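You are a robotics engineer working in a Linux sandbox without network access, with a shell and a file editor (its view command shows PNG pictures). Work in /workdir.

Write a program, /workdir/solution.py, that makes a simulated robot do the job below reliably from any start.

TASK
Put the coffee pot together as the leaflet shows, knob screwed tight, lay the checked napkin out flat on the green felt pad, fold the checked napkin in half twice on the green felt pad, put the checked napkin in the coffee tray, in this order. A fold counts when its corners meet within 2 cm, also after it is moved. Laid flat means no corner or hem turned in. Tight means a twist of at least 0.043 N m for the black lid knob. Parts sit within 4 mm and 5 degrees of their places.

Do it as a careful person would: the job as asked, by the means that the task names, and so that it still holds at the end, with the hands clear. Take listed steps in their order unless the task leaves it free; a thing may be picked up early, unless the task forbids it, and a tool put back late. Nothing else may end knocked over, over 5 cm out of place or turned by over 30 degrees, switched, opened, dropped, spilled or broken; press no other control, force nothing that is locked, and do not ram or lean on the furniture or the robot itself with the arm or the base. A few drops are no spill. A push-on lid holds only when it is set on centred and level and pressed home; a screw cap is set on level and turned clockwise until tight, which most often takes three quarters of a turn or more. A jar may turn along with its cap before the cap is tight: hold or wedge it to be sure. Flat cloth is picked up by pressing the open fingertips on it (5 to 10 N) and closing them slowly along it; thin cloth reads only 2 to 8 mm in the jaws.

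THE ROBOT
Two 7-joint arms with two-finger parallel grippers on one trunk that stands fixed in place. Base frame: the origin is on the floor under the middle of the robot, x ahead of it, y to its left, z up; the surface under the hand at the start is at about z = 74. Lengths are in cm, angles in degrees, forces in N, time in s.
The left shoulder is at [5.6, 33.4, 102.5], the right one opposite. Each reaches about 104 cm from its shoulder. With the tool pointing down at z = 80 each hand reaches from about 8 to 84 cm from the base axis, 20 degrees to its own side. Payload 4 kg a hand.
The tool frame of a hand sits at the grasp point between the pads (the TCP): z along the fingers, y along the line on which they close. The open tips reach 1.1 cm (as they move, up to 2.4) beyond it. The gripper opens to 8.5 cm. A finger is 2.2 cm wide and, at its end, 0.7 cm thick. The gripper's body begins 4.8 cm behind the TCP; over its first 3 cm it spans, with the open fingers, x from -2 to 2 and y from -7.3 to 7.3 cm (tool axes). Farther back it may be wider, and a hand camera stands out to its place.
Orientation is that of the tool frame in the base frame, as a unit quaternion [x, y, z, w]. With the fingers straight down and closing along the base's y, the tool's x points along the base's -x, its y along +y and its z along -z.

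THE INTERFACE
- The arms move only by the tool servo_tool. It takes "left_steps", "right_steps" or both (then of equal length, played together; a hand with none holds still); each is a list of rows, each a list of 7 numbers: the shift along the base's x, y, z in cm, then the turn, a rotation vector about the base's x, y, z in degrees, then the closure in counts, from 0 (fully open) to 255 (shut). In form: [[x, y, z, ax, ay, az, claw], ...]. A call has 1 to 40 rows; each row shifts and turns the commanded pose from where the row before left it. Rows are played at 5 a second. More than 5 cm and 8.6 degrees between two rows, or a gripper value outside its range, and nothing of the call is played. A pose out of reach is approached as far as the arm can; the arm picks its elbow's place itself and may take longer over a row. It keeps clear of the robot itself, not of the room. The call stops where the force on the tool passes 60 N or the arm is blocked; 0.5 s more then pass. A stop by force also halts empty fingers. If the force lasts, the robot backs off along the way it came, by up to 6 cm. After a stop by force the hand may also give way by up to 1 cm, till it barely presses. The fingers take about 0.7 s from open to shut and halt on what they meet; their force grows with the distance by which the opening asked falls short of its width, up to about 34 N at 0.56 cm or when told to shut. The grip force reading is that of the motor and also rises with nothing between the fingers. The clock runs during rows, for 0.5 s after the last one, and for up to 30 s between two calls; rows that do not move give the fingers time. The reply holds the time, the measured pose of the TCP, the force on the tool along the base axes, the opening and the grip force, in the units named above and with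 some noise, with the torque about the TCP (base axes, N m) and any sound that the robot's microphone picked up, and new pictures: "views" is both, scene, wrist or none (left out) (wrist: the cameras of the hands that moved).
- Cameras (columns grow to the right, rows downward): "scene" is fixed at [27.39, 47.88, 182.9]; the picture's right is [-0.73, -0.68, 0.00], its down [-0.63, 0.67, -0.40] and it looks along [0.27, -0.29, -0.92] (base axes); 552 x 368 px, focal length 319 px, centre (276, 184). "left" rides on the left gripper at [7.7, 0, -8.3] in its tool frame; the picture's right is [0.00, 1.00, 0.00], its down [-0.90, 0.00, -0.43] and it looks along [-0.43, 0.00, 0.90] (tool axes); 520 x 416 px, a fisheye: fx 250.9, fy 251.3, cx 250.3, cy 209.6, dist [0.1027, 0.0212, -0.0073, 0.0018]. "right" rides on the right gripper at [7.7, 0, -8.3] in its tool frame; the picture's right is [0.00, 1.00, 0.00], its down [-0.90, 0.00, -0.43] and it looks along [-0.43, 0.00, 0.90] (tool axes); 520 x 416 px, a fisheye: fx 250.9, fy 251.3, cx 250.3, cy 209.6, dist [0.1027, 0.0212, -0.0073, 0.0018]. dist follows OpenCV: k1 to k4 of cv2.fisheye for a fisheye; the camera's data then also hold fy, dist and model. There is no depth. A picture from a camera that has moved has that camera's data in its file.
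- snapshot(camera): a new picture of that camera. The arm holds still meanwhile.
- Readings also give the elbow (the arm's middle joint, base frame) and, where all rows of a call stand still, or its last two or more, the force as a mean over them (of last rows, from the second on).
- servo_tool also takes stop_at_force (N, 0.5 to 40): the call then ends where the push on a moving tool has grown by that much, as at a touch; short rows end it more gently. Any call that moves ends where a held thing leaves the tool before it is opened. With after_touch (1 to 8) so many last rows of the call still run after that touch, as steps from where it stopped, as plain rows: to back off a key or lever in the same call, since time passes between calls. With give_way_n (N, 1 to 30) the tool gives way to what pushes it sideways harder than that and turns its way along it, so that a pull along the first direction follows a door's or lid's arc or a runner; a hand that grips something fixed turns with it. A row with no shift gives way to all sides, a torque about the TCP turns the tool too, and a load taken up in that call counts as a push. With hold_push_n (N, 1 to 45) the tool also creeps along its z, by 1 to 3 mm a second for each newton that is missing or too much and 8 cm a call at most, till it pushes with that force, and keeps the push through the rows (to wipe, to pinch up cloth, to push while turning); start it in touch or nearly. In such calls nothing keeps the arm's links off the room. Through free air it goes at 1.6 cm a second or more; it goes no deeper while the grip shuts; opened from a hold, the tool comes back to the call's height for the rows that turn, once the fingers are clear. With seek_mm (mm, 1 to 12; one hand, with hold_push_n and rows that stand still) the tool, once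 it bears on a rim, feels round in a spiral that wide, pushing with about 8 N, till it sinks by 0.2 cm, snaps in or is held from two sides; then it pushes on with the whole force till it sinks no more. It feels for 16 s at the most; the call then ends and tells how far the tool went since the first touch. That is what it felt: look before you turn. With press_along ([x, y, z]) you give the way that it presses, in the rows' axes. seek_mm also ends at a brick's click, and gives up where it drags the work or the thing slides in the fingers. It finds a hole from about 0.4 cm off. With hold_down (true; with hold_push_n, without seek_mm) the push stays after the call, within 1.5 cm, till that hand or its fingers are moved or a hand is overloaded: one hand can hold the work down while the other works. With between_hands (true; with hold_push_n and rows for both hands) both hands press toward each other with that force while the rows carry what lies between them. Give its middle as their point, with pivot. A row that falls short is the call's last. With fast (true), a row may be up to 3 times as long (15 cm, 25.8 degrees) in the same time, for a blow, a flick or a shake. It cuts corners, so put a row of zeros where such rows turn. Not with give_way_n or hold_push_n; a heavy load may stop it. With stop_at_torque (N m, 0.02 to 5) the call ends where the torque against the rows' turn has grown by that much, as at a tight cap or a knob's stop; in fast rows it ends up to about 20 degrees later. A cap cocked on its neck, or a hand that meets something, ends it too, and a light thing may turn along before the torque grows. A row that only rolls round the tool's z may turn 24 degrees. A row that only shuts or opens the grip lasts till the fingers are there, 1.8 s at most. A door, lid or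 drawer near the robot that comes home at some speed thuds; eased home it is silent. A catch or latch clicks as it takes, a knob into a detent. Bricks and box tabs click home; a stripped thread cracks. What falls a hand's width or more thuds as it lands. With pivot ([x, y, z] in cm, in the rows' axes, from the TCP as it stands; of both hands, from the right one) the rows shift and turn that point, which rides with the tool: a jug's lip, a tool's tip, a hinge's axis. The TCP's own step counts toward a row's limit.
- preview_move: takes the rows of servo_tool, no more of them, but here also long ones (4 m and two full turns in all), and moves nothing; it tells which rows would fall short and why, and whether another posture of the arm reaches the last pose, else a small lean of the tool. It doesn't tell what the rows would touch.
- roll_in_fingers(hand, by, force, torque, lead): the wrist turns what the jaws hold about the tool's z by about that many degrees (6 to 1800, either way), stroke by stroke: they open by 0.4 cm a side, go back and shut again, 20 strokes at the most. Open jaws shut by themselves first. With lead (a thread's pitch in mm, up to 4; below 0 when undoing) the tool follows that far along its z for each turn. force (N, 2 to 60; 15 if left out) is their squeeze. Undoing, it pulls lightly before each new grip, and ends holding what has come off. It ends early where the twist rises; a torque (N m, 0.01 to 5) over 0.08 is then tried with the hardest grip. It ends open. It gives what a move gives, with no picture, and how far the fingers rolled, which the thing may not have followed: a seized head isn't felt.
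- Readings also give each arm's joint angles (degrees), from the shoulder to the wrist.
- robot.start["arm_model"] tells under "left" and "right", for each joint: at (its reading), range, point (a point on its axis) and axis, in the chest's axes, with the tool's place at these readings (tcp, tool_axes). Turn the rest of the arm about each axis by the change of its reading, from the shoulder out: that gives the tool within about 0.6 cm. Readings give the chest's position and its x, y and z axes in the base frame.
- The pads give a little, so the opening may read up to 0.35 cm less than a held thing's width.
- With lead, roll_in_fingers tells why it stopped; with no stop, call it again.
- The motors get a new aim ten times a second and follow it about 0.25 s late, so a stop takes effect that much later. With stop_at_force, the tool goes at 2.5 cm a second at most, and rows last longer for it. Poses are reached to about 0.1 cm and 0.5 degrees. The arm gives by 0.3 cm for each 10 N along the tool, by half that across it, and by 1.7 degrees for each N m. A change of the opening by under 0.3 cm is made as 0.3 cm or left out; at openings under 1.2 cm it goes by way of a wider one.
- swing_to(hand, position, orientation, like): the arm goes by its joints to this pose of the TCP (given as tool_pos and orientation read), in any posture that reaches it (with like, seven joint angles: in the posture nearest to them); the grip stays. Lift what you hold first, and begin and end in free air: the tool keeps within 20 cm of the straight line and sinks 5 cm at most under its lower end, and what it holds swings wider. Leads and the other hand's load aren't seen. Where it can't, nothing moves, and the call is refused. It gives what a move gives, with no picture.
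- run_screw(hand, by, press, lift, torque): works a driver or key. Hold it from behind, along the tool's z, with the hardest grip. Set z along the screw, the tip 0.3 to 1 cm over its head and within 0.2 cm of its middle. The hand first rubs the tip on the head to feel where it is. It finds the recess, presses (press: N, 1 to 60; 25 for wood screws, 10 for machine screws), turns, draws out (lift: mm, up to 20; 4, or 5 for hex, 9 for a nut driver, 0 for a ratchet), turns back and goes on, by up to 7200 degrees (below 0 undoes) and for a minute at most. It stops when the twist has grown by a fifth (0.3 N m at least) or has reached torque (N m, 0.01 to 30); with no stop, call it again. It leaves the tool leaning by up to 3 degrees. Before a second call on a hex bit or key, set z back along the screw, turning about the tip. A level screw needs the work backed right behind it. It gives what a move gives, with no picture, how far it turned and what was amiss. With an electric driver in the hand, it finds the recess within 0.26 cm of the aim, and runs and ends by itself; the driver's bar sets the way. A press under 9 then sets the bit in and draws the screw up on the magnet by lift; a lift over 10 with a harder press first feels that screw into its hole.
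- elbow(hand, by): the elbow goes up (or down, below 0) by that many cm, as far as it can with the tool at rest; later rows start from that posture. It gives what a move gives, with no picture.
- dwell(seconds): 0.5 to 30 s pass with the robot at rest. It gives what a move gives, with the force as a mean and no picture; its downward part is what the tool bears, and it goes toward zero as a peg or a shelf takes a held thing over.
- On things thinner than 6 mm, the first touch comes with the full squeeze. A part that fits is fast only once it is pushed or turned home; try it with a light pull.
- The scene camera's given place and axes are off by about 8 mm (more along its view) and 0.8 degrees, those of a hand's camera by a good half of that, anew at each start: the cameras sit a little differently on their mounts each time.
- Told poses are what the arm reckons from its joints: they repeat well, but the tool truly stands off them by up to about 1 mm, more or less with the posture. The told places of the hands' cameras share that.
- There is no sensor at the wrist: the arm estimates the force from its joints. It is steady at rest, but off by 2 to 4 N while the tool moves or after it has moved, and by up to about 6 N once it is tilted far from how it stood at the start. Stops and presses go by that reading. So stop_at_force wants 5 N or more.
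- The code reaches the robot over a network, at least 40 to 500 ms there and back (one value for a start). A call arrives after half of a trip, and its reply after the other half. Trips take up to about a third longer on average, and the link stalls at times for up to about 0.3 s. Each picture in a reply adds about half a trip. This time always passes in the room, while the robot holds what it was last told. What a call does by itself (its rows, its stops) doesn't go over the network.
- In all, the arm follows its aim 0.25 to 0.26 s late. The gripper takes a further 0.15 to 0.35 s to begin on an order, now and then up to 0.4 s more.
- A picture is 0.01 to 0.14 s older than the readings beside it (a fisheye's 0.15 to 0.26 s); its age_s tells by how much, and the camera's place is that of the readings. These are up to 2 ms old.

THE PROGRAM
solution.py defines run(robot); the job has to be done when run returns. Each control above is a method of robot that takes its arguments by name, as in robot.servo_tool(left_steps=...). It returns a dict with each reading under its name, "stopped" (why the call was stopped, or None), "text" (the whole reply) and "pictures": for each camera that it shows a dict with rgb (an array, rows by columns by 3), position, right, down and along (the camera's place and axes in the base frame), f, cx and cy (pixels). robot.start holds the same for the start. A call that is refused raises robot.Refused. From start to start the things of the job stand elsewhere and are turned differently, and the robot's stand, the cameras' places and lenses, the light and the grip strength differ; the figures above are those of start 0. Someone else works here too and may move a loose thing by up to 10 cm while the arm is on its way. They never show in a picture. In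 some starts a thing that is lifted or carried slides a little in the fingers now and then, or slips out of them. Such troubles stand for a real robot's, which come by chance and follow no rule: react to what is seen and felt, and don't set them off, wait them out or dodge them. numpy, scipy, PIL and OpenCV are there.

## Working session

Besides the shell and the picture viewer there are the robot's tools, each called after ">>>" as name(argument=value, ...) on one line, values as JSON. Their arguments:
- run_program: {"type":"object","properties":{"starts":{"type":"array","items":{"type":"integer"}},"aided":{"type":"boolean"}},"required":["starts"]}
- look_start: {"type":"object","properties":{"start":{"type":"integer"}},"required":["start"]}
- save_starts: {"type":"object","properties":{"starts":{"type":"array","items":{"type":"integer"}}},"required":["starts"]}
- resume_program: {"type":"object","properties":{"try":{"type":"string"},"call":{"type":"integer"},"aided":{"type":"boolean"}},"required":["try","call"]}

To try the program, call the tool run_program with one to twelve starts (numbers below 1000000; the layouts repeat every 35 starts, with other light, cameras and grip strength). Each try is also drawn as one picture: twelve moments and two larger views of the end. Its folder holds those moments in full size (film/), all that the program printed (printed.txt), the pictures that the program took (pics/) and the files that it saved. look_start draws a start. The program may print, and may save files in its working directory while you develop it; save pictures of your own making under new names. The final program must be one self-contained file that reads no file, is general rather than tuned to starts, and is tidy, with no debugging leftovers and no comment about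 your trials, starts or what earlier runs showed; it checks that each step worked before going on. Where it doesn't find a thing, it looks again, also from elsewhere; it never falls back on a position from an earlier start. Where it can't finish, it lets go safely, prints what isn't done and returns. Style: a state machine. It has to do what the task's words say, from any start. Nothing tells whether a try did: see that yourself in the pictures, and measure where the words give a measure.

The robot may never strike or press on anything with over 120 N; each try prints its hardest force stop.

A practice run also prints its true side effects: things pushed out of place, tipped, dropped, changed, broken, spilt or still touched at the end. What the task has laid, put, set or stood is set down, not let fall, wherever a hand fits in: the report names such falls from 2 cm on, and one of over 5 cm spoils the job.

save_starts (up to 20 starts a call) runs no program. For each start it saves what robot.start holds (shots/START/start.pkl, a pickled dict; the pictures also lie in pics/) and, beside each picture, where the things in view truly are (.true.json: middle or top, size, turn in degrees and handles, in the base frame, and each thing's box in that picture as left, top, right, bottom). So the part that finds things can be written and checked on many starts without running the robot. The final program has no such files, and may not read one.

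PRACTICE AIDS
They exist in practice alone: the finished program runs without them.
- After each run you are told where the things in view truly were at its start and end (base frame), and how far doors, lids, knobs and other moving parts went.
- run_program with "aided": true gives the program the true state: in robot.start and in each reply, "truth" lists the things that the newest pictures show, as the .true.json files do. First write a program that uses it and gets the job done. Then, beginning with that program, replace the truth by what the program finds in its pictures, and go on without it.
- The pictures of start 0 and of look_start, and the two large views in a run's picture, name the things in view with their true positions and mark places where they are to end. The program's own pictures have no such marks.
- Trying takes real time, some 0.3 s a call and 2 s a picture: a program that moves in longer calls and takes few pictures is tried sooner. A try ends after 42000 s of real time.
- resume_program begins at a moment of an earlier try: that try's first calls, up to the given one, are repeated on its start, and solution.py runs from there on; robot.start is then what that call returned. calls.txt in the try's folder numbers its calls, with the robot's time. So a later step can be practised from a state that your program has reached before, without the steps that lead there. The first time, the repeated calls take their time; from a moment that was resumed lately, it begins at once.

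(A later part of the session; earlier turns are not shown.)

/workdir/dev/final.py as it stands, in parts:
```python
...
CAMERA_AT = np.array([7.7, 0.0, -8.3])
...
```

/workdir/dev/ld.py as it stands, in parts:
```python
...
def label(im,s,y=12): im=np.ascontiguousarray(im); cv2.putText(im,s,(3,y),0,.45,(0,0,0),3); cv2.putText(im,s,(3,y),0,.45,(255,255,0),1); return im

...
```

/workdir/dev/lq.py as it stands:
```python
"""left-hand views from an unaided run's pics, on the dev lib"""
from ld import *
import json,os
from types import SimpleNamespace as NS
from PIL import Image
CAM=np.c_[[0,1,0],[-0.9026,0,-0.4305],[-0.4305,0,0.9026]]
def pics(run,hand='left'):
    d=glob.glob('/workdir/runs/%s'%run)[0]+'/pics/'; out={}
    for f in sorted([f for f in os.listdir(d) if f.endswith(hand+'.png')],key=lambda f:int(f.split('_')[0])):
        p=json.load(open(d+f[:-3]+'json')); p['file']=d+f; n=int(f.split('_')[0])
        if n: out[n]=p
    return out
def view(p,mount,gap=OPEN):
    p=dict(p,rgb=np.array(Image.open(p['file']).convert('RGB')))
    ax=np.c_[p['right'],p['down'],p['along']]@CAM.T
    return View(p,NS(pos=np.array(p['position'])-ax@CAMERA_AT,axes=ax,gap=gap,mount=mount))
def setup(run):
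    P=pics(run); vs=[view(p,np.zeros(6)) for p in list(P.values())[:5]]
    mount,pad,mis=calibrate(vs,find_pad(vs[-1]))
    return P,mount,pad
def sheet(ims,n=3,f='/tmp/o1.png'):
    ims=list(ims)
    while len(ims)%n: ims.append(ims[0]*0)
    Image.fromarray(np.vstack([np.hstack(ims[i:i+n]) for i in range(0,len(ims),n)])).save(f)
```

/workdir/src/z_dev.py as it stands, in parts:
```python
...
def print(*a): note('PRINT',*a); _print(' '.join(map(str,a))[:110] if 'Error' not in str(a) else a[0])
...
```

View /tmp/o1.png

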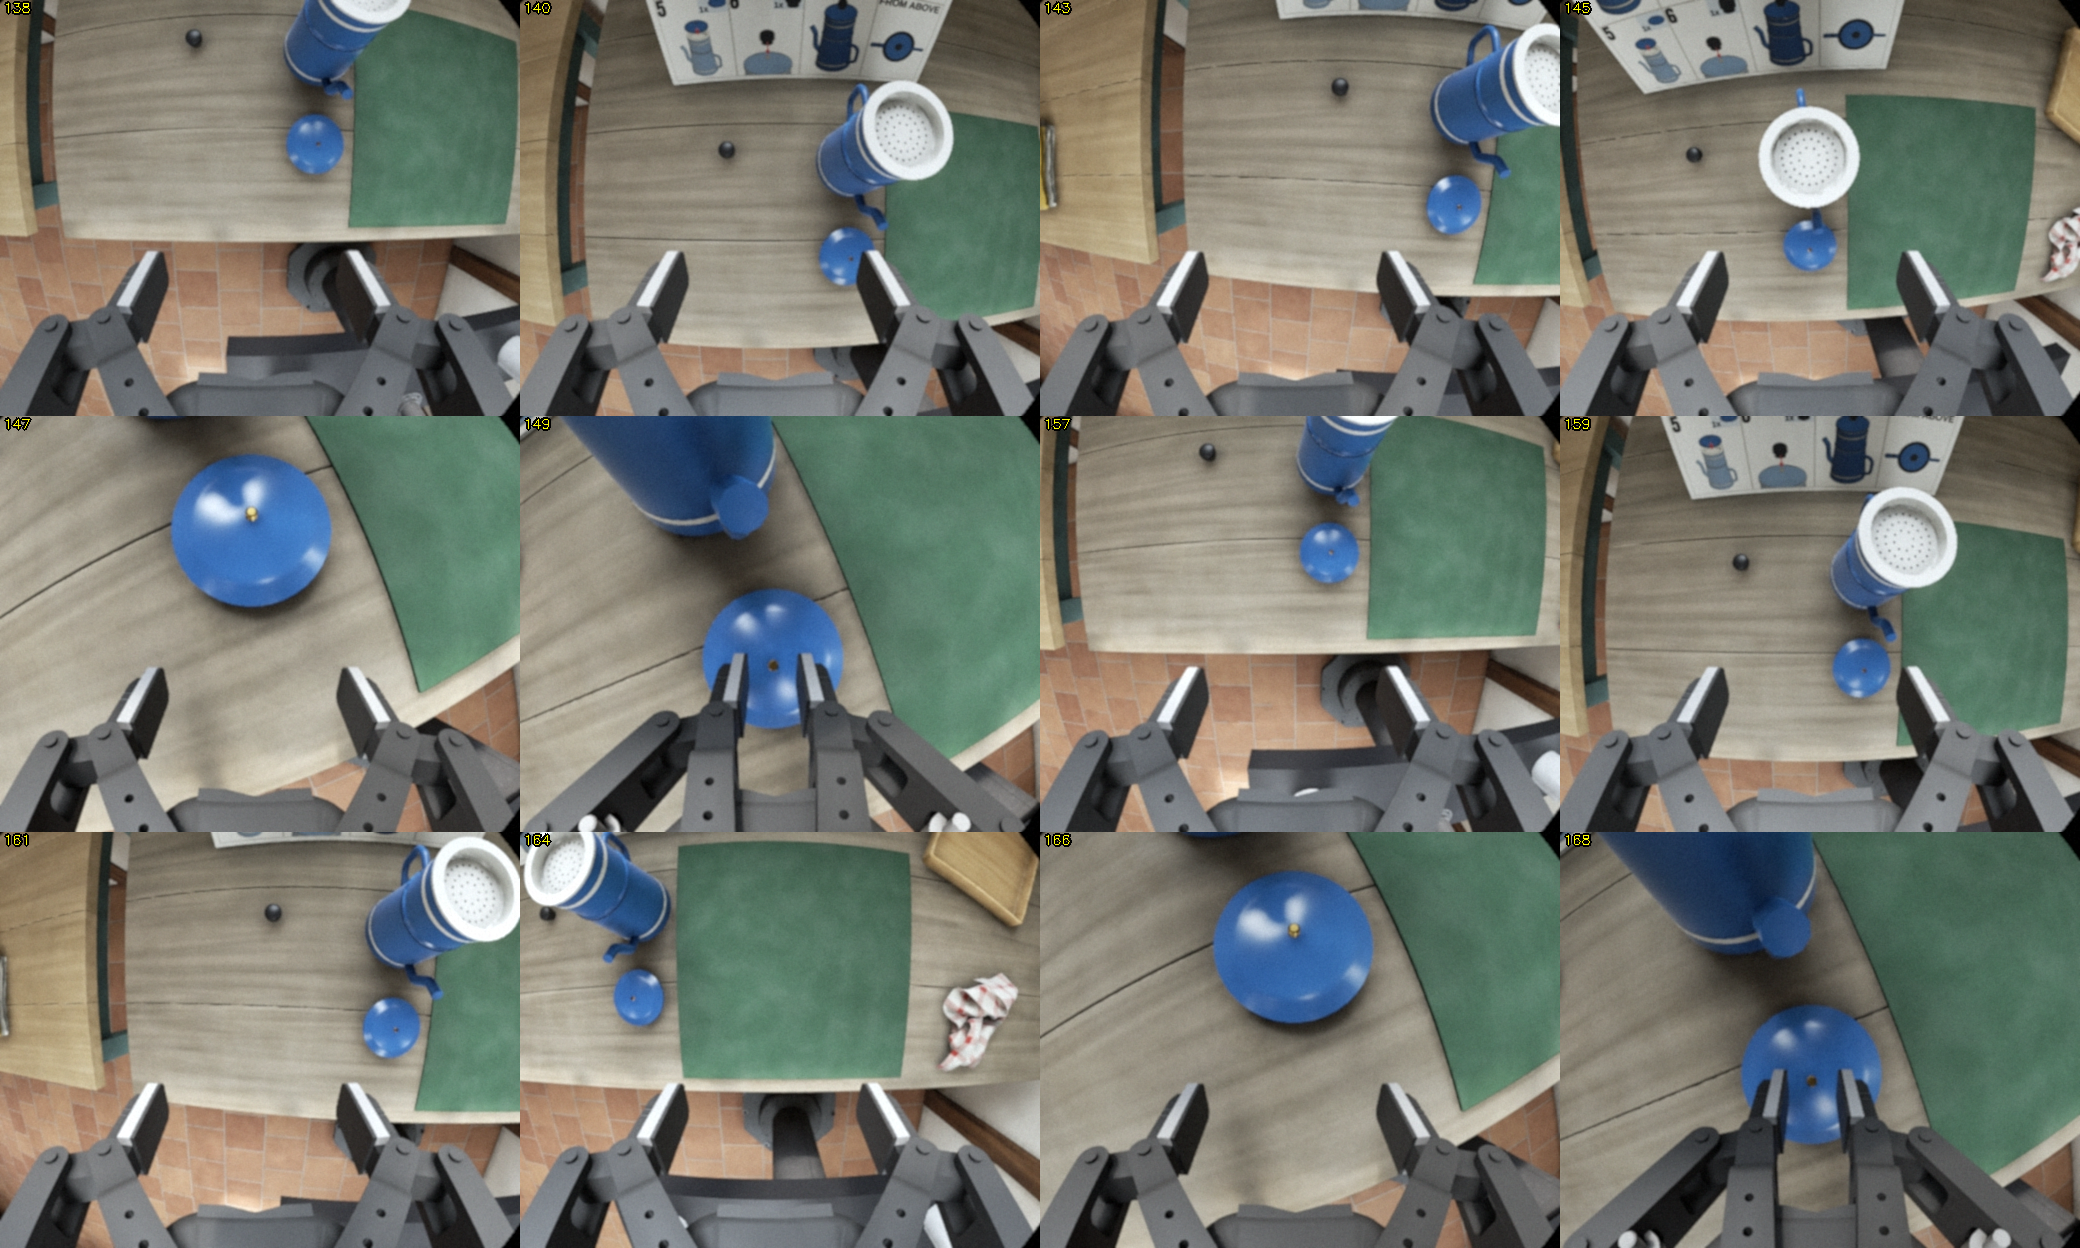

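```bash
cd /workdir && cat src/o_fold.py src/y_run.py
```

```text
NEAR, FAR = [3, 0], [2, 1]  # the left and right corners of a Quadrangle's ends
JAWS_OUT = 1.2  # from the table's edge to the middle of the jaws
CREEP = ((0.1, 0.2), (0.3, 0.25))  # by which the upper layers of each fold go on, ahead and to the left, as they settle


def side_goal(arm, tips, lean, flip, gap=SHUT, toe=0.0):
    """The goal with the fingertips there, pointing inward from the arm's own side.

    flip rolls the jaws away from the robot, and toe turns the fingers away from it.
    """
    axes = turn(UP * arm.side * toe) @ attitude(arm.side * flip, (0, -arm.side * lean))
    return Goal(tips - tip_length(gap) * axes[:, 2], axes, gap)


def carried(points, marks, moved):
    """Where two points go when the two marks that they belong to are moved."""
    return Rectangle(moved, bearing(moved[0] - moved[1]) - bearing(marks[0] - marks[1]), None).place(points - marks)


class EdgeWork(ClothWork):
    """Slides the napkin's near end just over the table's edge, where the jaws can take its corners by their faces.

    The napkin has been folded so many times. Its end overhangs by so much, and the fingertips reach in by bite.
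    """

    patience = 16
    folds, bite = 0, 2.3

    def __init__(self, rig, leeway):
        super().__init__(rig)
        self.hands, self.leeway = rig.arms, leeway
        self.cloth = self.shape = self.ends = self.thickness = None
        self.turned = self.folds == 0

    @property
    def length(self):
        return SIDE / 2 if self.folds == 2 else SIDE

    @property
    def overhang(self):
        """More layers need more of it, and droop less. After a miss it is varied."""
        return (1.1, 1.7, 2.2)[self.folds] + (0, 0.35, -0.35)[self.visits["recover"]]

    @property
    def piece(self):
        """The Rectangle that stands on the near corners."""
        left, right = self.ends
        yaw = float(wrap(bearing(left - right) - 90))
        return Rectangle((left + right + self.length * heading(yaw)) / 2, yaw, np.array([self.length, norm(left - right)]))

    def measure(self):
        self.cloth = self.look_at_cloth()
        self.shape = self.cloth.quadrangle()
        self.ends = self.shape.corners[NEAR]

    def check_size(self, folds, lengthwise):
        report("FOLD%d" % folds, self.shape)
        wanted = SIDE / np.array([(1, 1), (1, 2) if lengthwise else (2, 1), (2, 2)][folds])
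        if np.abs(self.shape.hems - np.tile(wanted * 1.015, 2)).max() > 2 or self.shape.waviness > 2:
            raise Spoilt("the napkin does not lie as it should after %d folds" % folds)

    def check_layers(self):
        """A corner that drops from the jaws may end hidden, but they then read a layer less on the way."""
        if self.thickness < (0, 0.18, 0.25)[self.folds] - self.leeway / 20:
            raise Spoilt("a corner has slipped from the jaws")

    def follow(self, views, end, expected, reach):
        """Where the two corners of one end have got to since the piece was measured, by the pattern near them."""
        corners = self.shape.corners[end]
        marks = Rectangle(corners, self.shape.yaw, None).place(np.array([(8, 4), (-4, 4), (-4, -4), (8, -4)])[end])
        moved = [find_again(self.cloth.view, view, at(mark, PAD_TOP + 0.12 * 2 ** self.folds), guess, reach)[0]
                 for view, mark, guess in zip(views, marks, carried(marks, corners, expected))]
        return carried(corners, marks, np.array(moved))

    def slide(self, *poses):
        """Moves the piece through the poses: folded by the spread fingers of one hand, whole by two hands at its leading end."""
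        if self.folds:
            self.shove(poses, {self.rig.right: [0.5, 0]}, 8.4, -90 * (self.folds == 1))
        else:
            lead = 8 if poses[-1][0] > poses[0][0] + 1 else -8
            self.shove(poses, {arm: [lead, 10 * arm.side] for arm in self.rig.arms})
        self.room.napkin = np.array(poses[-1][:2])

    def at_edge(self, *stations):
        """Paths that take the lower fingertips through the stations.

        A station is: out from the table's edge, in from the cloth's side, height, gap and toe.
        """
        def goal(arm, side, out, inside, height, gap, toe):
            lower = side_goal(arm, at(self.pad.place([TABLE_EDGE - out, side - arm.side * inside]), TABLE + height), 55, 0, gap, toe)
            return lower._replace(pos=lower.pos + arm.side * gap / 2 * lower.axes[:, 1])

        sides = dict(zip(self.rig.arms, (self.ends - self.pad.centre) @ self.pad.axes[1]))
        return {arm: [goal(arm, sides[arm], *station) for station in stations] for arm in self.hands}

    # The states.

    def begin(self):
        return self.assess

    def recover(self):
        following = super().recover()
        if self.visits["recover"] > 2:
            raise Spoilt("the napkin's end cannot be taken")
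        return following

    def assess(self):
        self.measure()
        if self.turned and self.pad.beyond(self.ends).max() > 0:
            return self.draw_back
        self.check_size(self.folds, self.turned)
        return self.slide_to_edge if self.turned else self.quarter_turn

    def draw_back(self):
        self.slide(*([*self.shape.centre + ahead * self.pad.axes[0], self.shape.yaw] for ahead in (0, 7)))
        return self.assess

    def quarter_turn(self):
        """Turns the piece clockwise, which brings its loose corners to the near right."""
        middle = self.pad.place([-0.5, -0.5])
        self.slide([*self.shape.centre, self.shape.yaw + 90], [*middle, 80], [*middle, -2])
        self.turned = True
        return self.assess

    def slide_to_edge(self):
        centre = self.pad.place([TABLE_EDGE - self.overhang + self.length / 2, (-2.6, -7, -5)[self.folds]])
        ready = Rectangle(centre, self.pad.yaw, self.piece.size)
        for _ in range(3):
            self.slide(*([*piece.centre, piece.yaw] for piece in (self.piece, ready)))
            views = [self.view_napkin()] * 2
            far = self.follow(views, FAR, ready.corners[FAR], 5)
            self.ends = self.follow(views, NEAR, carried(self.shape.corners[NEAR], self.shape.corners[FAR], far), 1.7)
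            note("astray", self.ends - ready.corners[NEAR], self.ends, NAP())
            if (np.abs(self.ends - ready.corners[NEAR]) < [0.6 if self.folds else 0.3, 1.5]).all():
                return self.grip_end
        return self.assess

    def grip_end(self):
        """The lower fingers come up the table's face under the drooping corners, and stroke them outward."""
        rig, droop = self.rig, self.overhang + 0.5
        for arm, (goal,) in self.at_edge((-2, -8, 21, 7.5, 4)).items():
            rig.swing(arm, goal)
        rig.go(self.at_edge((0, -1.8, 3, 7.5, 4)))
        rig.go(self.at_edge((1.9, -1.8, 1, 7.5, 8), (1.7, -1.8, -droop, 7.5, 10), (JAWS_OUT, 3.6, -2.5 - droop, 7.5, 10)), step=1.2, rest=1)
        both(rig, "in", self.hands)
        rig.go(self.at_edge((JAWS_OUT, self.bite + 0.4, -1.6, 6, 6), (JAWS_OUT, self.bite, 0, 2.2, 2)), step=0.3, rest=2)
        both(rig, "up", self.hands)
        for arm, path in reversed(self.at_edge((JAWS_OUT, self.bite, 0, SHUT, 2)).items()):
            rig.go({arm: path}, step=0.6, rest=4)
        both(rig, "shut", self.hands)
        self.check_hold(self.hands)
        return self.carry


class Folding(EdgeWork):
    """Halves the napkin by turning its near end over onto its far end."""

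    def __init__(self, rig, leeway, folds):
        self.folds = folds
        super().__init__(rig, leeway)

    def over_piece(self, far, *stations, inside=EdgeWork.bite, gap=SHUT):
        """Paths that take the near corners through the stations (back from the far corners, height, flip, most lean).

        Where the two ends differ in width, the loose corners of a folded piece, on the right, are the ones to meet.
        """
        left, right = far
        half = self.piece.size[1] / 2
        end = Rectangle(right + half * unit(left - right) if self.folds else (left + right) / 2, bearing(left - right) - 90, None)
        spare = dict(zip(self.hands, TABLE_EDGE - JAWS_OUT - (self.ends - self.pad.centre) @ self.pad.axes[0]))

        def goal(arm, back, height, flip, most):
            tips = at(end.place([-back - spare[arm], arm.side * (half - inside)]) - CREEP[self.folds], PAD_TOP + height)
            options = []
            for lean, short in sorted(itertools.product(range(most, -15, -5), range(0, 60, 10)), key=lambda way: way[1] - way[0]):
                wide = side_goal(arm, tips + [0, arm.side * (inside + 0.5), 0], lean, flip - short)
                options.append((min(self.ease(arm, wide), 90 - arm.posture(wide)[6]), lean, flip - short))
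                if options[-1][0] > 0.2:
                    break
            return side_goal(arm, tips, *max(options)[1:], gap)

        return {arm: [goal(arm, *station) for station in stations] for arm in self.hands}

    # The states.

    def carry(self):
        """The jaws roll with the slope of the cloth, lest it pleat behind them.

        Lifting draws the far end nearer, so on the way down the cameras look where that has come to rest.
        """
        rig, trail = self.rig, (22.3, 20.9)[self.folds]
        far = self.ends + (self.overhang + trail - (2.8, 1)[self.folds]) * self.pad.axes[0]
        self.bear(self.over_piece(far, (trail + 0.5, 5, 20, 60), (trail, 17, 70, 75), (17, 15.2, 90, 75), (13, 13.8, 102, 75),
                                  (9.5, 12.3, 114, 75), (8, 11.4, 140, 60)), step=1.5, rest=2)
        self.thickness = rig.right.gap
        far = self.follow([rig.picture(arm) for arm in rig.arms], FAR, far, 1.9)
        note("TRIAL top", np.array(far), NAP())
        self.room.napkin = np.mean(far, 0) - SIDE / 4 * self.pad.axes[0]
        self.bear(self.over_piece(far, (6, 9.7, 127, 75), (3.3, 6.6, 140, 72), (1.6, 4.2, 152, 66), (0, 1.2, 172, 56)), step=1.0, rest=1)
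        both(rig, "down", self.hands)
        self.release(self.hands)
        both(rig, "out", self.hands)
        rig.move(self.over_piece(far, (12, 22, 100, 45), inside=-4, gap=2.8))
        for arm in rig.arms:
            rig.swing(arm, self.rest_goal(arm))
        return self.check

    def check(self):
        """Layers that miss each other make the piece too long, leave a step in its corner, or shift its pattern."""
        if not self.folds:
            self.room.flat = self.cloth
        self.measure()
        self.check_layers()
        self.check_size(self.folds + 1, False)
        excess = self.shape.hems[::2 - self.folds].max() - SIDE / 2 - (0.85, 1.25)[self.folds]
        step = self.shape.missing[FAR[self.folds:]].max()
        behind = setback(self.room.flat, self.cloth, self.shape.corners[1]) if self.folds else 0
        if max(excess, step - (1.15, 0.8)[self.folds], step + behind - 1.3) > self.leeway:
            raise Spoilt("the corners of the fold do not meet")


class Stowing(EdgeWork):
    """Holds the napkin's four corners together and tows it by them: over the table, over the rim and into the tray."""

    folds, bite = 2, 2.8

    def __init__(self, rig, leeway):
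        super().__init__(rig, leeway)
        self.arm = rig.right
        self.hands = [self.arm]
        self.onward = None

    def towing_goal(self, tips, way, most):
        """The goal for towing that way. The jaws lean ahead as far as they can, lest the held corners hang back over the rest."""
        yaw = min(way + 140, bearing(self.arm.outward(tips)) + 160)
        options = []
        for ahead, aside in sorted(itertools.product(range(most, -30, -5), range(0, 45, 5)), key=lambda lean: abs(lean[1] - 20) / 4 - lean[0]):
            goal = fingertips_at(tips, attitude(yaw, ahead * heading(yaw + 90) - aside * heading(yaw)), SHUT)
            options.append((self.ease(self.arm, goal), goal))
            if options[-1][0] > 0.3:
                break
        return max(options, key=lambda option: option[0])[1]

    def tow_path(self):
        """Goals that swing the napkin round, draw it along a curve into the tray, and lower its corners there.

        The napkin cuts the bend, so the curve ends a little wide of the tray's middle.
        """
        tray, start, onward = self.room.tray, self.piece.centre, self.onward
        end = tray.centre + np.interp(onward, [15, 60], [0.3, 2.0]) * heading(-45)
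        controls = np.array([start, start + 10 * heading(-50), end - 22 * heading(onward), end])
        shares = np.linspace(0, 1, 200)[:, None]
        curve = np.array([1, 3, 3, 1]) * shares ** np.arange(4) * (1 - shares) ** np.arange(3, -1, -1) @ controls
        middles, ways = np.r_[[start] * 3, curve[19::15]], np.r_[-110, -85, -60, bearing(np.diff(curve, axis=0))[18::15]]
        path = []
        for count, (middle, way) in enumerate(zip(middles, ways)):
            tips = middle + np.interp(count, [10, 15], [9, 5.5]) * heading(way)
            height = np.interp(tray.beyond(tips), [4, 14], [np.interp(count, [12, 15], [8.5, 5.5]), 2.5])
            path.append(self.towing_goal(at(tips, TABLE + height), way, max(50 - 5 * count, 20)))
        return path + [self.towing_goal(at(tips + 1.5 * heading(onward), TRAY_FLOOR + 1), onward, 20)]

    # The states.

    def begin(self):
        return self.assess if self.sight_tray(self.room.tray.centre + self.search_shift("begin")) else self.begin

    def carry(self):
        """Brings the left hand's camera to where it keeps the tray in sight, and sets out for one of its diagonals.

        The shorter the way, the more the napkin lags behind the bend.
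        """
        tray = self.room.tray
        self.rig.travel(self.rig.left, Goal(at(self.pad.place([-4, 12]), TABLE + 47), attitude(45, (25, -25)), OPEN))
        lag = np.interp(tray.centre[0] - self.pad.centre[0], [15, 27], [8, -8])
        self.onward = wrap(tray.yaw + lag + 20, 90) + 18
        self.turned = False
        self.bear({self.arm: self.tow_path()[:9]}, step=1.5, rest=1)
        return self.tow

    def tow(self):
        """Goes on by a few stations toward where the tray is now; over the last few the arm hides it."""
        arm, before = self.arm, self.room.tray
        tray = find_tray(self.rig.picture(self.rig.left), before.centre, self.pad, 12, 0.55)
        if tray and norm(tray.centre - before.centre) > 1.5:
            self.room.tray = tray
            self.onward += wrap(tray.yaw - before.yaw, 90)
        *path, last, _ = self.tow_path()
        ahead = [goal for goal in path if norm(goal.pos - last.pos) < norm(arm.pos - last.pos) - 2] + [last]
        arriving = len(ahead) < 6
        self.bear({arm: [Goal(at(arm.pos, max(arm.pos[2], ahead[0].pos[2])))] + ahead[:5 if arriving else 3]}, step=1.5, rest=2)
        self.check_hold([arm])
        return self.lay_down if arriving else self.tow

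    def lay_down(self):
        arm, onward = self.arm, self.onward
        self.thickness = arm.gap
        watch(self.rig, "towed")
        self.bear({arm: self.tow_path()[-1:]}, step=0.8)
        watch(self.rig, "low")
        outward = unit(heading(onward) + heading(yaw_and_lean(arm.axes)[0] - 90))
        sweep = [(0, 0.3)] * 4 + [(2.5, 0.3), (4, 3), (3, 9)]
        self.bear({arm: [arm.within_reach(Goal(arm.pos + at(ahead * outward, up), arm.axes, 2.0)) for ahead, up in sweep]}, step=0.8)
        return self.check

    def check(self):
        view = self.view_tray(self.room.tray.centre)
        self.room.tray = tray = find_tray(view, self.room.tray.centre, self.pad, 12, 0.55) or self.room.tray
        cloth = StowedCloth(view, tray.centre, self.room)
        shape = cloth.quadrangle()
        leading = np.argmax(shape.corners @ heading(self.onward))
        step, behind = shape.missing[leading] - 1.1, setback(self.room.flat, cloth, shape.corners[leading]) - 0.9
        likeness = max(find_again(self.cloth.view, view, at(self.shape.centre, TRAY_FLOOR + 0.5), cloth.centre, 2.5, turned, 6)[1]
                       for turned in range(120, 240, 2))
        c = NAP(); note("TRAY", likeness, norm(c[:, None] - c).max(), c, cloth.area, step, (cloth.centre - tray.centre) @ tray.axes.T, Rectangle.around(cloth.outline))
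        if not 0.86 < cloth.area / (SIDE / 2) ** 2 < 1.2 or likeness < 0.75 or max(step, behind) > self.leeway:
            raise Spoilt("the napkin does not lie folded in the tray")
        self.check_layers()


# ---------------------------------------------------------------- the job

class Job(Machine):
    """The steps of the task in their order, each done by a machine of its own."""

    patience = 10
    DUTIES = ("putting the coffee pot together", "laying the napkin out flat", "folding the napkin twice",
              "putting the napkin in the tray")

    def __init__(self, rig):
        super().__init__(rig)
        self.done = 0

    @property
    def leeway(self):
        """The folds are judged strictly at first, and a little less so with each new attempt."""
        return 0.035 * (self.visits["spread"] - 1)

    def step(self, machine, following, done):
        """Runs a step's machine. A napkin that has come into disorder is laid out anew."""
        try:
            if not machine.run():
                return self.withdraw
        except Spoilt as spoilt:
            print(spoilt)
            self.done = 1
            return self.spread
        self.done = done
        return following

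    # The states.

    def begin(self):
        return self.step(Bearings(self.rig), self.assemble, 0)

    def assemble(self):
        return self.step(Assembly(self.rig), self.spread, 1)

    def spread(self):
        return self.step(Spreading(self.rig), self.fold, 2)

    def fold(self):
        return self.step(Folding(self.rig, self.leeway, 0), self.fold_again, 2)

    def fold_again(self):
        return self.step(Folding(self.rig, self.leeway, 1), self.stow, 3)

    def stow(self):
        return self.step(Stowing(self.rig, self.leeway), self.withdraw, 4)

    def withdraw(self):
        for arm in self.rig.arms:
            self.park(arm)

    def recover(self):
        self.abandon()
        return self.withdraw


def run(robot):
    job = Job(Rig(robot))
    job.run()
    if job.done < len(job.DUTIES):
        print("Not done: %s." % "; ".join(job.DUTIES[job.done:]))
```

```bash
cd /workdir && sed -n 1,148p src/n_cloth.py; for r in runs/134_*; do echo $r $(grep -c . $r/printed.txt) $(grep -v ": " $r/printed.txt | tr '\n' ';'); done
```

```text
# ---------------------------------------------------------------- handling the napkin

# A pinch of cloth: the middle between the fingertips, the bearing along which they close, their opening, the roll
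# that sets the finger behind that bearing a little lower, and how far the wrist is to turn afterward.
Nip = namedtuple("Nip", "place across gap roll rotation", defaults=(0.0, 0.0))


def fingertips_at(point, axes, gap):
    """The goal that has the middle between the fingertips over the point, and their edges at its height."""
    return Goal(point - tip_length(gap) * axes[:, 2] + np.abs(axes[2, :2]) @ [1.1, 0.5] * UP, axes, gap)


def holds_cloth(arm):
    return arm.asked_gap == SHUT and 0.05 < arm.gap < 1.5


class ClothWork(Machine):
    """The moves that the machines which handle the napkin share."""

    def __init__(self, rig):
        super().__init__(rig)
        self.pad = rig.room.pad
        self.lookouts = itertools.cycle([self.pad.centre, self.room.tray.centre, *self.pad.place([(-5, -32), (-8, 20)])])

    def ease(self, arm, goal):
        """How well a goal suits the arm; below zero it is out of reach or too near something."""
        camera = (goal.pos + WRIST_AND_CAMERA @ goal.axes.T)[:, 2].min() - PAD_TOP
        return min(arm.slack(goal), self.room.clearance(arm.outline(goal)) - 1.0, camera - 1.0, 2.0)

    def is_clear(self, paths):
        return all(self.room.clearance(arm.outline(goal)) > 0.7 and arm.slack(goal) > -0.3
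                   for arm, path in paths.items() for goal in path)

    def holding_goal(self, arm, tips, yaw, lean=(0, 0)):
        """The goal with the fingertips there that suits the arm, and leans as nearly as it can by lean."""
        changes = [np.zeros(2)] + [tilt * heading(way) for tilt in (12, 24, 36, 48) for way in range(0, 360, 45)]
        goals = [(norm(change), fingertips_at(tips, attitude(yaw, lean + change), SHUT)) for change in changes
                 if np.isclose(arm.unwound(yaw, tips, lean + change), arm.unwound(yaw, tips, lean))]
        return max(goals, key=lambda option: self.ease(arm, option[1]) - option[0] / 30)[1]

    def hover(self, goals):
        """Takes the hands over {arm: goal}, first the one that the other is less in the way of."""
        over = {arm: arm.within_reach(goal._replace(pos=goal.pos + 6 * UP)) for arm, goal in goals.items()}
        now = {arm: arm.goal for arm in self.rig.arms}
        for arm in sorted(over, key=lambda arm: -room_between(now | {arm: over[arm]})):
            self.rig.travel(arm, over[arm])

    def check_hold(self, arms):
        if not all(map(holds_cloth, arms)):
            raise Trouble("the fingers do not hold the cloth")

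    def bear(self, paths, **options):
        """Carries the cloth along {arm: goals}. Cloth that settles in the jaws stops the robot, so it sets out again."""
        for _ in range(4):
            stopped = self.rig.move(paths, **options)
            if not stopped:
                return
            if max(norm(arm.force) for arm in paths) > 12:
                break
            paths = {arm: path[int(np.argmin([norm(goal.pos - arm.pos) for goal in path])):] for arm, path in paths.items()}
            paths = {arm: path[-min(map(len, paths.values())):] for arm, path in paths.items()}
        raise Trouble(stopped)

    def release(self, arms):
        """Opens the fingers, with the lower one staying where it is, and draws them back."""
        paths = {}
        for arm in arms:
            opened = arm.pos + 1.3 * arm.axes[2, 1] * arm.axes[:, 1]
            clear = opened - 4.5 * arm.axes[:, 2]
            paths[arm] = [arm.within_reach(Goal(pos, arm.axes, 2.8)) for pos in [opened] * 4 + [clear, clear + 3 * UP]]
        self.bear(paths, step=1.0)

    def shove(self, poses, touches, gap=SHUT, yaw=0):
        """Slides the cloth through the poses (x, y, yaw), pressing lightly as near {arm: place on the cloth} as there is room."""
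        frames = [Rectangle(pose[:2], pose[2], None) for ends in itertools.pairwise(poses) for pose in np.linspace(*ends, 4)]
        for shift in np.array([(0, 0), (0, -2), (0, -4), (-4, -4), (-7, -4)]):
            paths = {arm: [fingertips_at(at(frame.place(touch + shift), PAD_TOP + 0.25), attitude(frame.yaw + yaw), gap)
                           for frame in frames] for arm, touch in touches.items()}
            if self.is_clear(paths):
                break
        else:
            raise Trouble("there is no room to slide the napkin")
        self.hover({arm: path[0] for arm, path in paths.items()})
        self.rig.move({arm: [Goal(path[0].pos + UP), path[0]] for arm, path in paths.items()})
        self.rig.move({arm: [path[0]] * 2 + path for arm, path in paths.items()}, step=1.0, hold_push_n=7)
        self.rig.move({arm: [Goal(arm.pos + 5 * UP)] for arm in paths})

    def view_napkin(self):
        self.park(self.rig.left)
        lean = np.interp(self.room.napkin[0], [64, 88], [8, 30])
        return self.rig.look(self.rig.right, viewpoint(at(self.room.napkin - [4, 0], PAD_TOP), 42, 0, (lean, 0)))

    def look_at_cloth(self):
        """Looks where the napkin is expected, and from there on until all of it is in the picture."""
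        for _ in range(4):
            view = self.view_napkin()
            try:
                cloth = Cloth(view, self.room.napkin, self.room)
            except Trouble:
                self.room.napkin = next(self.lookouts)
                continue
            astray, self.room.napkin = norm(cloth.centre - self.room.napkin), cloth.centre
            if astray < (15 if cloth.whole else 4):
                return cloth
        raise Trouble("the napkin is not in sight")

    def abandon(self):
        """Sets down whatever cloth is still held before it lets go."""
        holders = [arm for arm in self.rig.arms if holds_cloth(arm) and arm.pos[2] > PAD_TOP + 8]
        for height in range(5, 25, 3) if holders else ():
            onto_table = max(self.pad.centre[0] - 8 - min(arm.pos[0] for arm in holders), 0)
            goals = {arm: arm.goal._replace(pos=at(arm.pos[:2] + [onto_table, 0], PAD_TOP + height)) for arm in holders}
            if all(self.ease(arm, goal) > 0 for arm, goal in goals.items()):
                self.rig.move({arm: [goal] for arm, goal in goals.items()}, step=2)
                break
        super().abandon()

    def recover(self):
        self.abandon()
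        for arm in self.rig.arms:
            self.park(arm)
        return self.begin


class Spreading(ClothWork):
    """Lifts the napkin by ever better points and lays it out again, until it lies flat on the pad."""

    patience = 48

    def __init__(self, rig):
        super().__init__(rig)
        self.home = self.pad.place([-1, -1.2])
        self.cloth = self.shape = self.plan = None
        self.misses = self.strokes = self.slides = 0
        self.laid = False
        self.areas = []
        self.chance = np.random.default_rng(0)

    def nip_at(self, tip):
        """A pinch of the very tip, with one finger beside the cloth; after a miss, askew or with both fingers on it."""
        inside, skew, gap, roll = ((1.6, 0, 4.6, 2.5), (1.5, 25, 5, 2), (1.5, -25, 5, 2), (4, 45, 4, 0))[self.misses % 4]
        return Nip(tip.place + inside * heading(tip.inward + skew * (roll > 0)), tip.inward + skew, gap, roll)

    def worth(self, one, other):
        """How good two tips are to lift the napkin by.

runs/134_start32 0
runs/134_start33 9 the corners of the fold do not meet;the corners of the fold do not meet;
runs/134_start34 1
runs/134_start362 4 the corners of the fold do not meet;
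runs/134_start363 0
runs/134_start364 3
runs/134_start365 1
runs/134_start366 1
runs/134_start367 0
runs/134_start368 4 the napkin does not lie folded in the tray;
runs/134_start369 5
runs/134_start370 6 the corners of the fold do not meet;the corners of the fold do not meet;
```

```bash
cd /workdir/dev && cat > t_373.py <<'E'
from lq import *
run=sys.argv[1]
R=pics(run,'right'); L=pics(run,'left')
al=sorted([(n,'r',p) for n,p in R.items()]+[(n,'l',p) for n,p in L.items()],key=lambda a:a[0])
def pose(p):
    ax=np.c_[p['right'],p['down'],p['along']]@CAM.T
    return np.array(p['position'])-ax@CAMERA_AT,ax
ims=[]
def crop(p,n):
    im=np.array(Image.open(p['file']).convert('RGB'))[50:330,110:390]
    return label(cv2.resize(im,(336,336)),str(n))
tops=[i for i,(n,h,p) in enumerate(al) if h=='l' and abs(pose(p)[1][1,2])>0.6 and al[i+1][1]=='r']
print([al[i][0] for i in tops])
for i in tops:
    ims+=[crop(al[j][2],al[j][0]) for j in (i-2,i-1,i+2)]
sheet(ims[:18],6,'/tmp/o1.png')
if len(ims)>18: sheet(ims[18:42],6,'/tmp/o2.png')
E
python3 t_373.py 139_start373
```

```text
[553, 929, 1187]
```

```bash
cd /workdir/dev && sed -i 's/abs(pose(p)\[1\]\[1,2\])>0.6 and/n>300 and pose(p)[0][2]<100 and i+2<len(al) and/' t_373.py && python3 t_373.py 139_start373
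```

```text
[393, 520, 553, 896, 929, 1058, 1154, 1187, 1347, 1481, 1779, 1897, 1992]
```

View /tmp/o1.png

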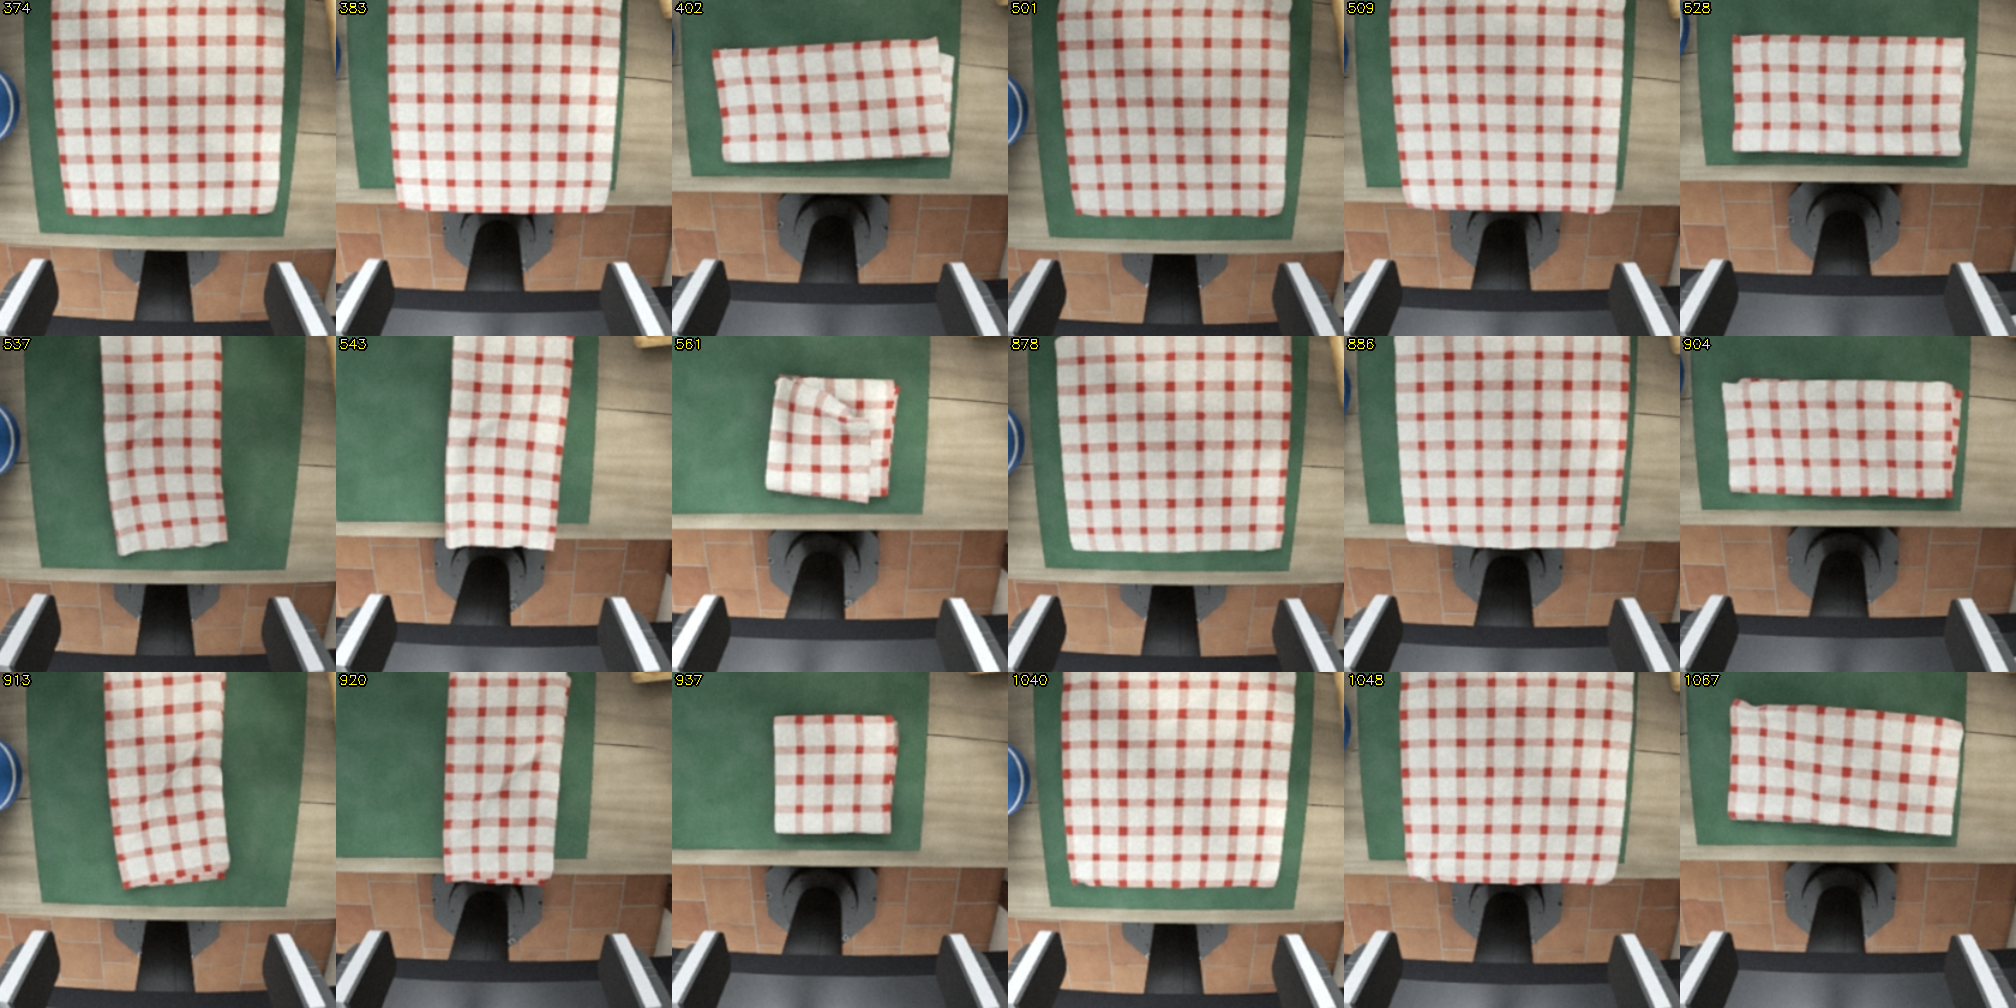

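View /tmp/o2.png

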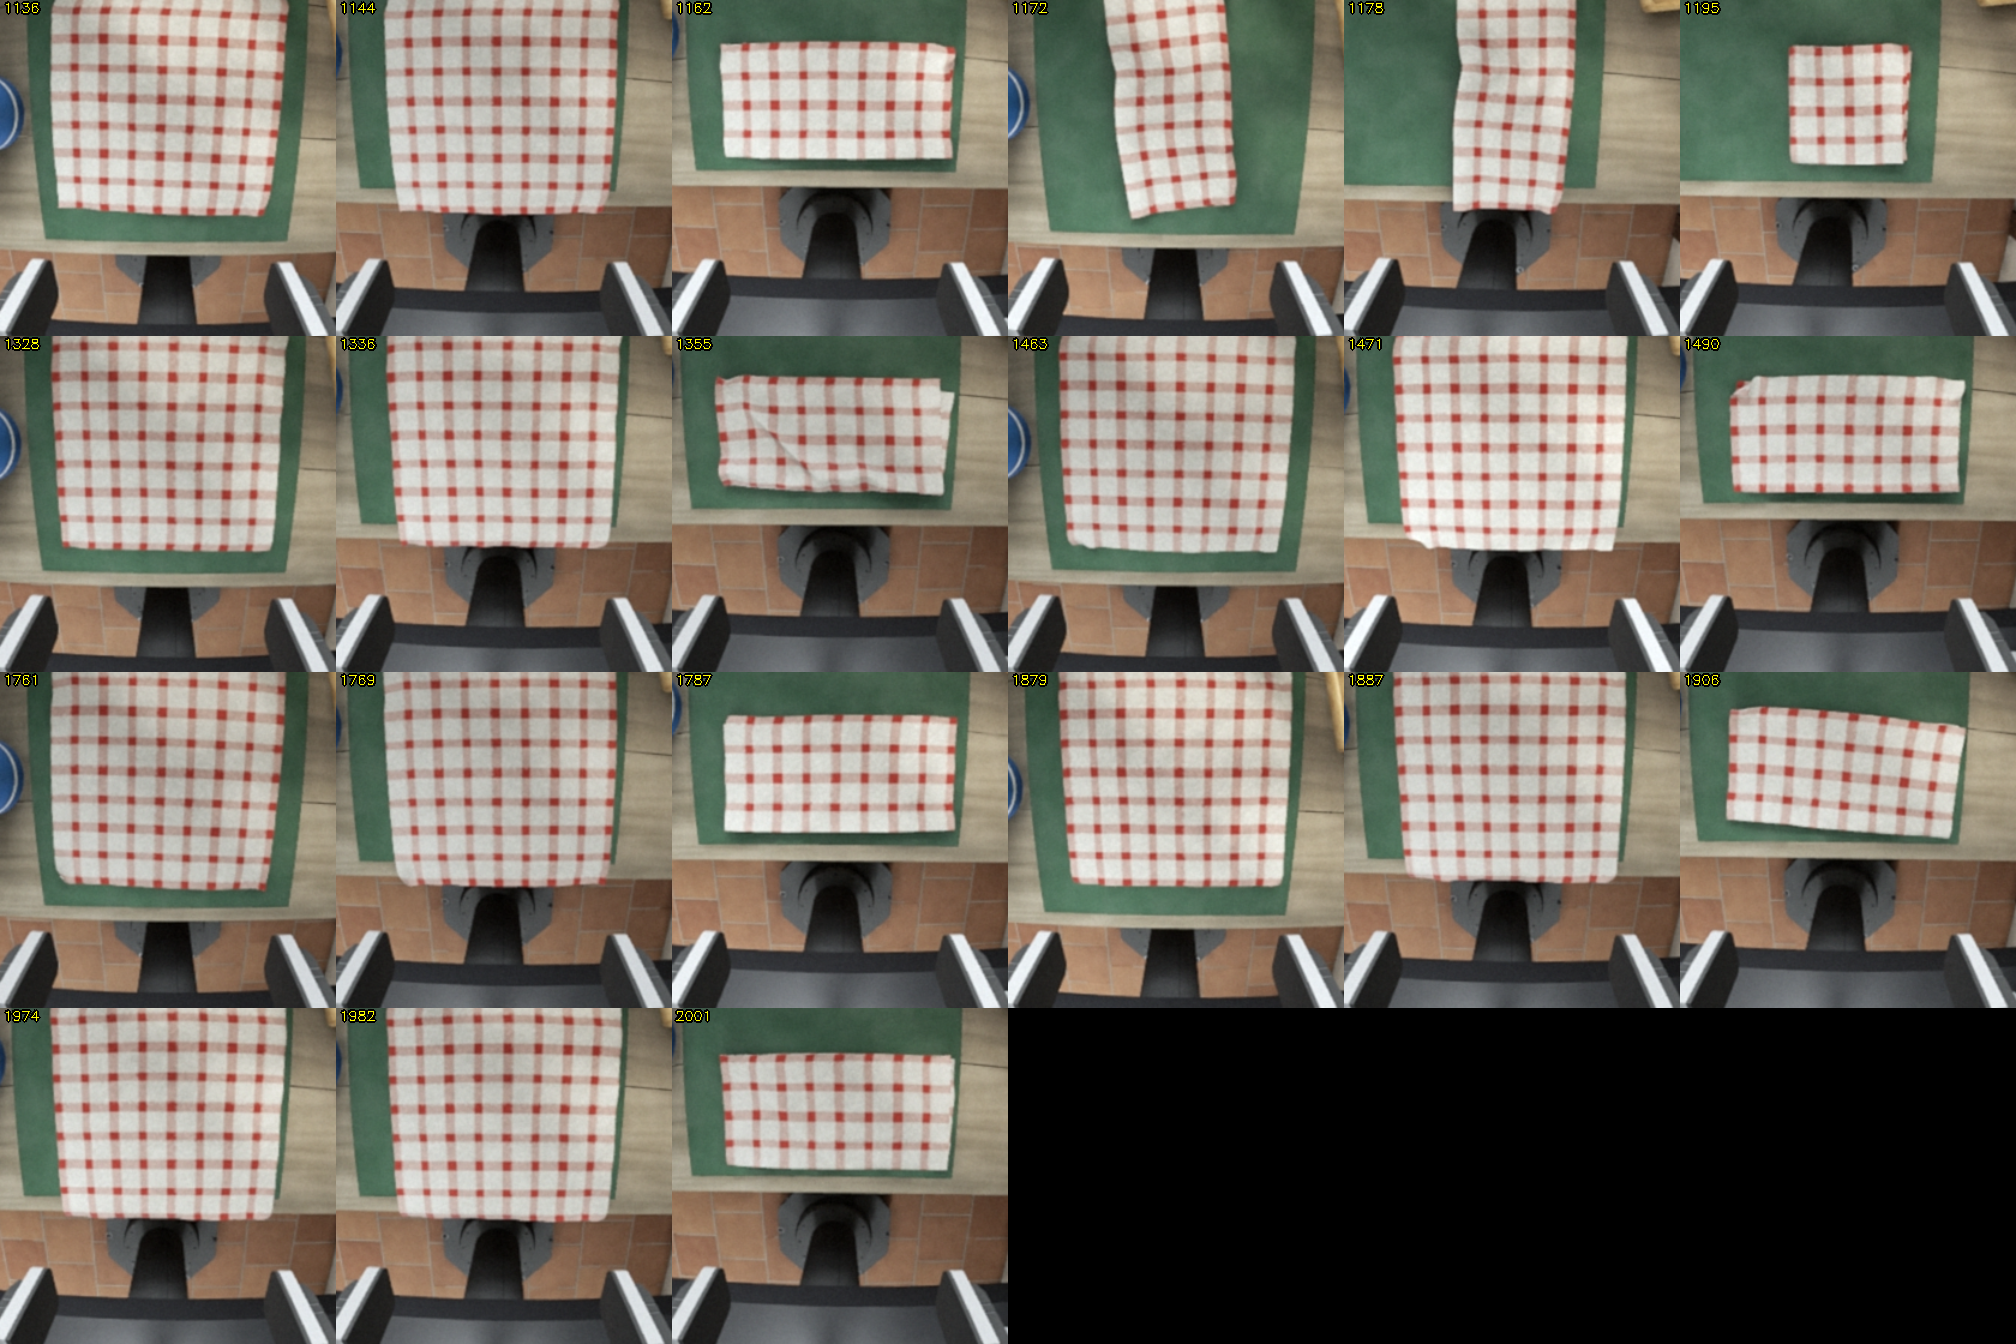

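```bash
cd /workdir/dev && cat > t_qt.py <<'E'
from lq import *
ims=[]
for run in sys.argv[1:]:
    R=pics(run,'right'); L=pics(run,'left')
    al=sorted([(n,'r',p) for n,p in R.items()]+[(n,'l',p) for n,p in L.items()],key=lambda a:a[0])
    def pose(p):
        ax=np.c_[p['right'],p['down'],p['along']]@CAM.T
        return np.array(p['position'])-ax@CAMERA_AT,ax
    def crop(p,n):
        im=np.array(Image.open(p['file']).convert('RGB'))[10:290,110:390]
        return label(im,run[-3:]+' '+str(n))
    tops=[i for i,(n,h,p) in enumerate(al) if h=='l' and n>150 and pose(p)[0][2]<100 and i+3<len(al) and al[i+1][1]=='r' and al[i+1][0]-n<3]
    for i in tops:
        im=np.array(Image.open(al[i+2][2]['file']).convert('RGB'))[60:200,110:390].astype(int)
        white=(im.min(2)>150).sum()
        if white>9500: ims+=[crop(al[i+3][2],al[i+3][0])]
sheet(ims[:35],7,'/tmp/o1.png'); print(len(ims))
E
python3 t_qt.py 139_start3{73,71,72,74,75,76,77,78,79,81,82}
```

```text
35
```

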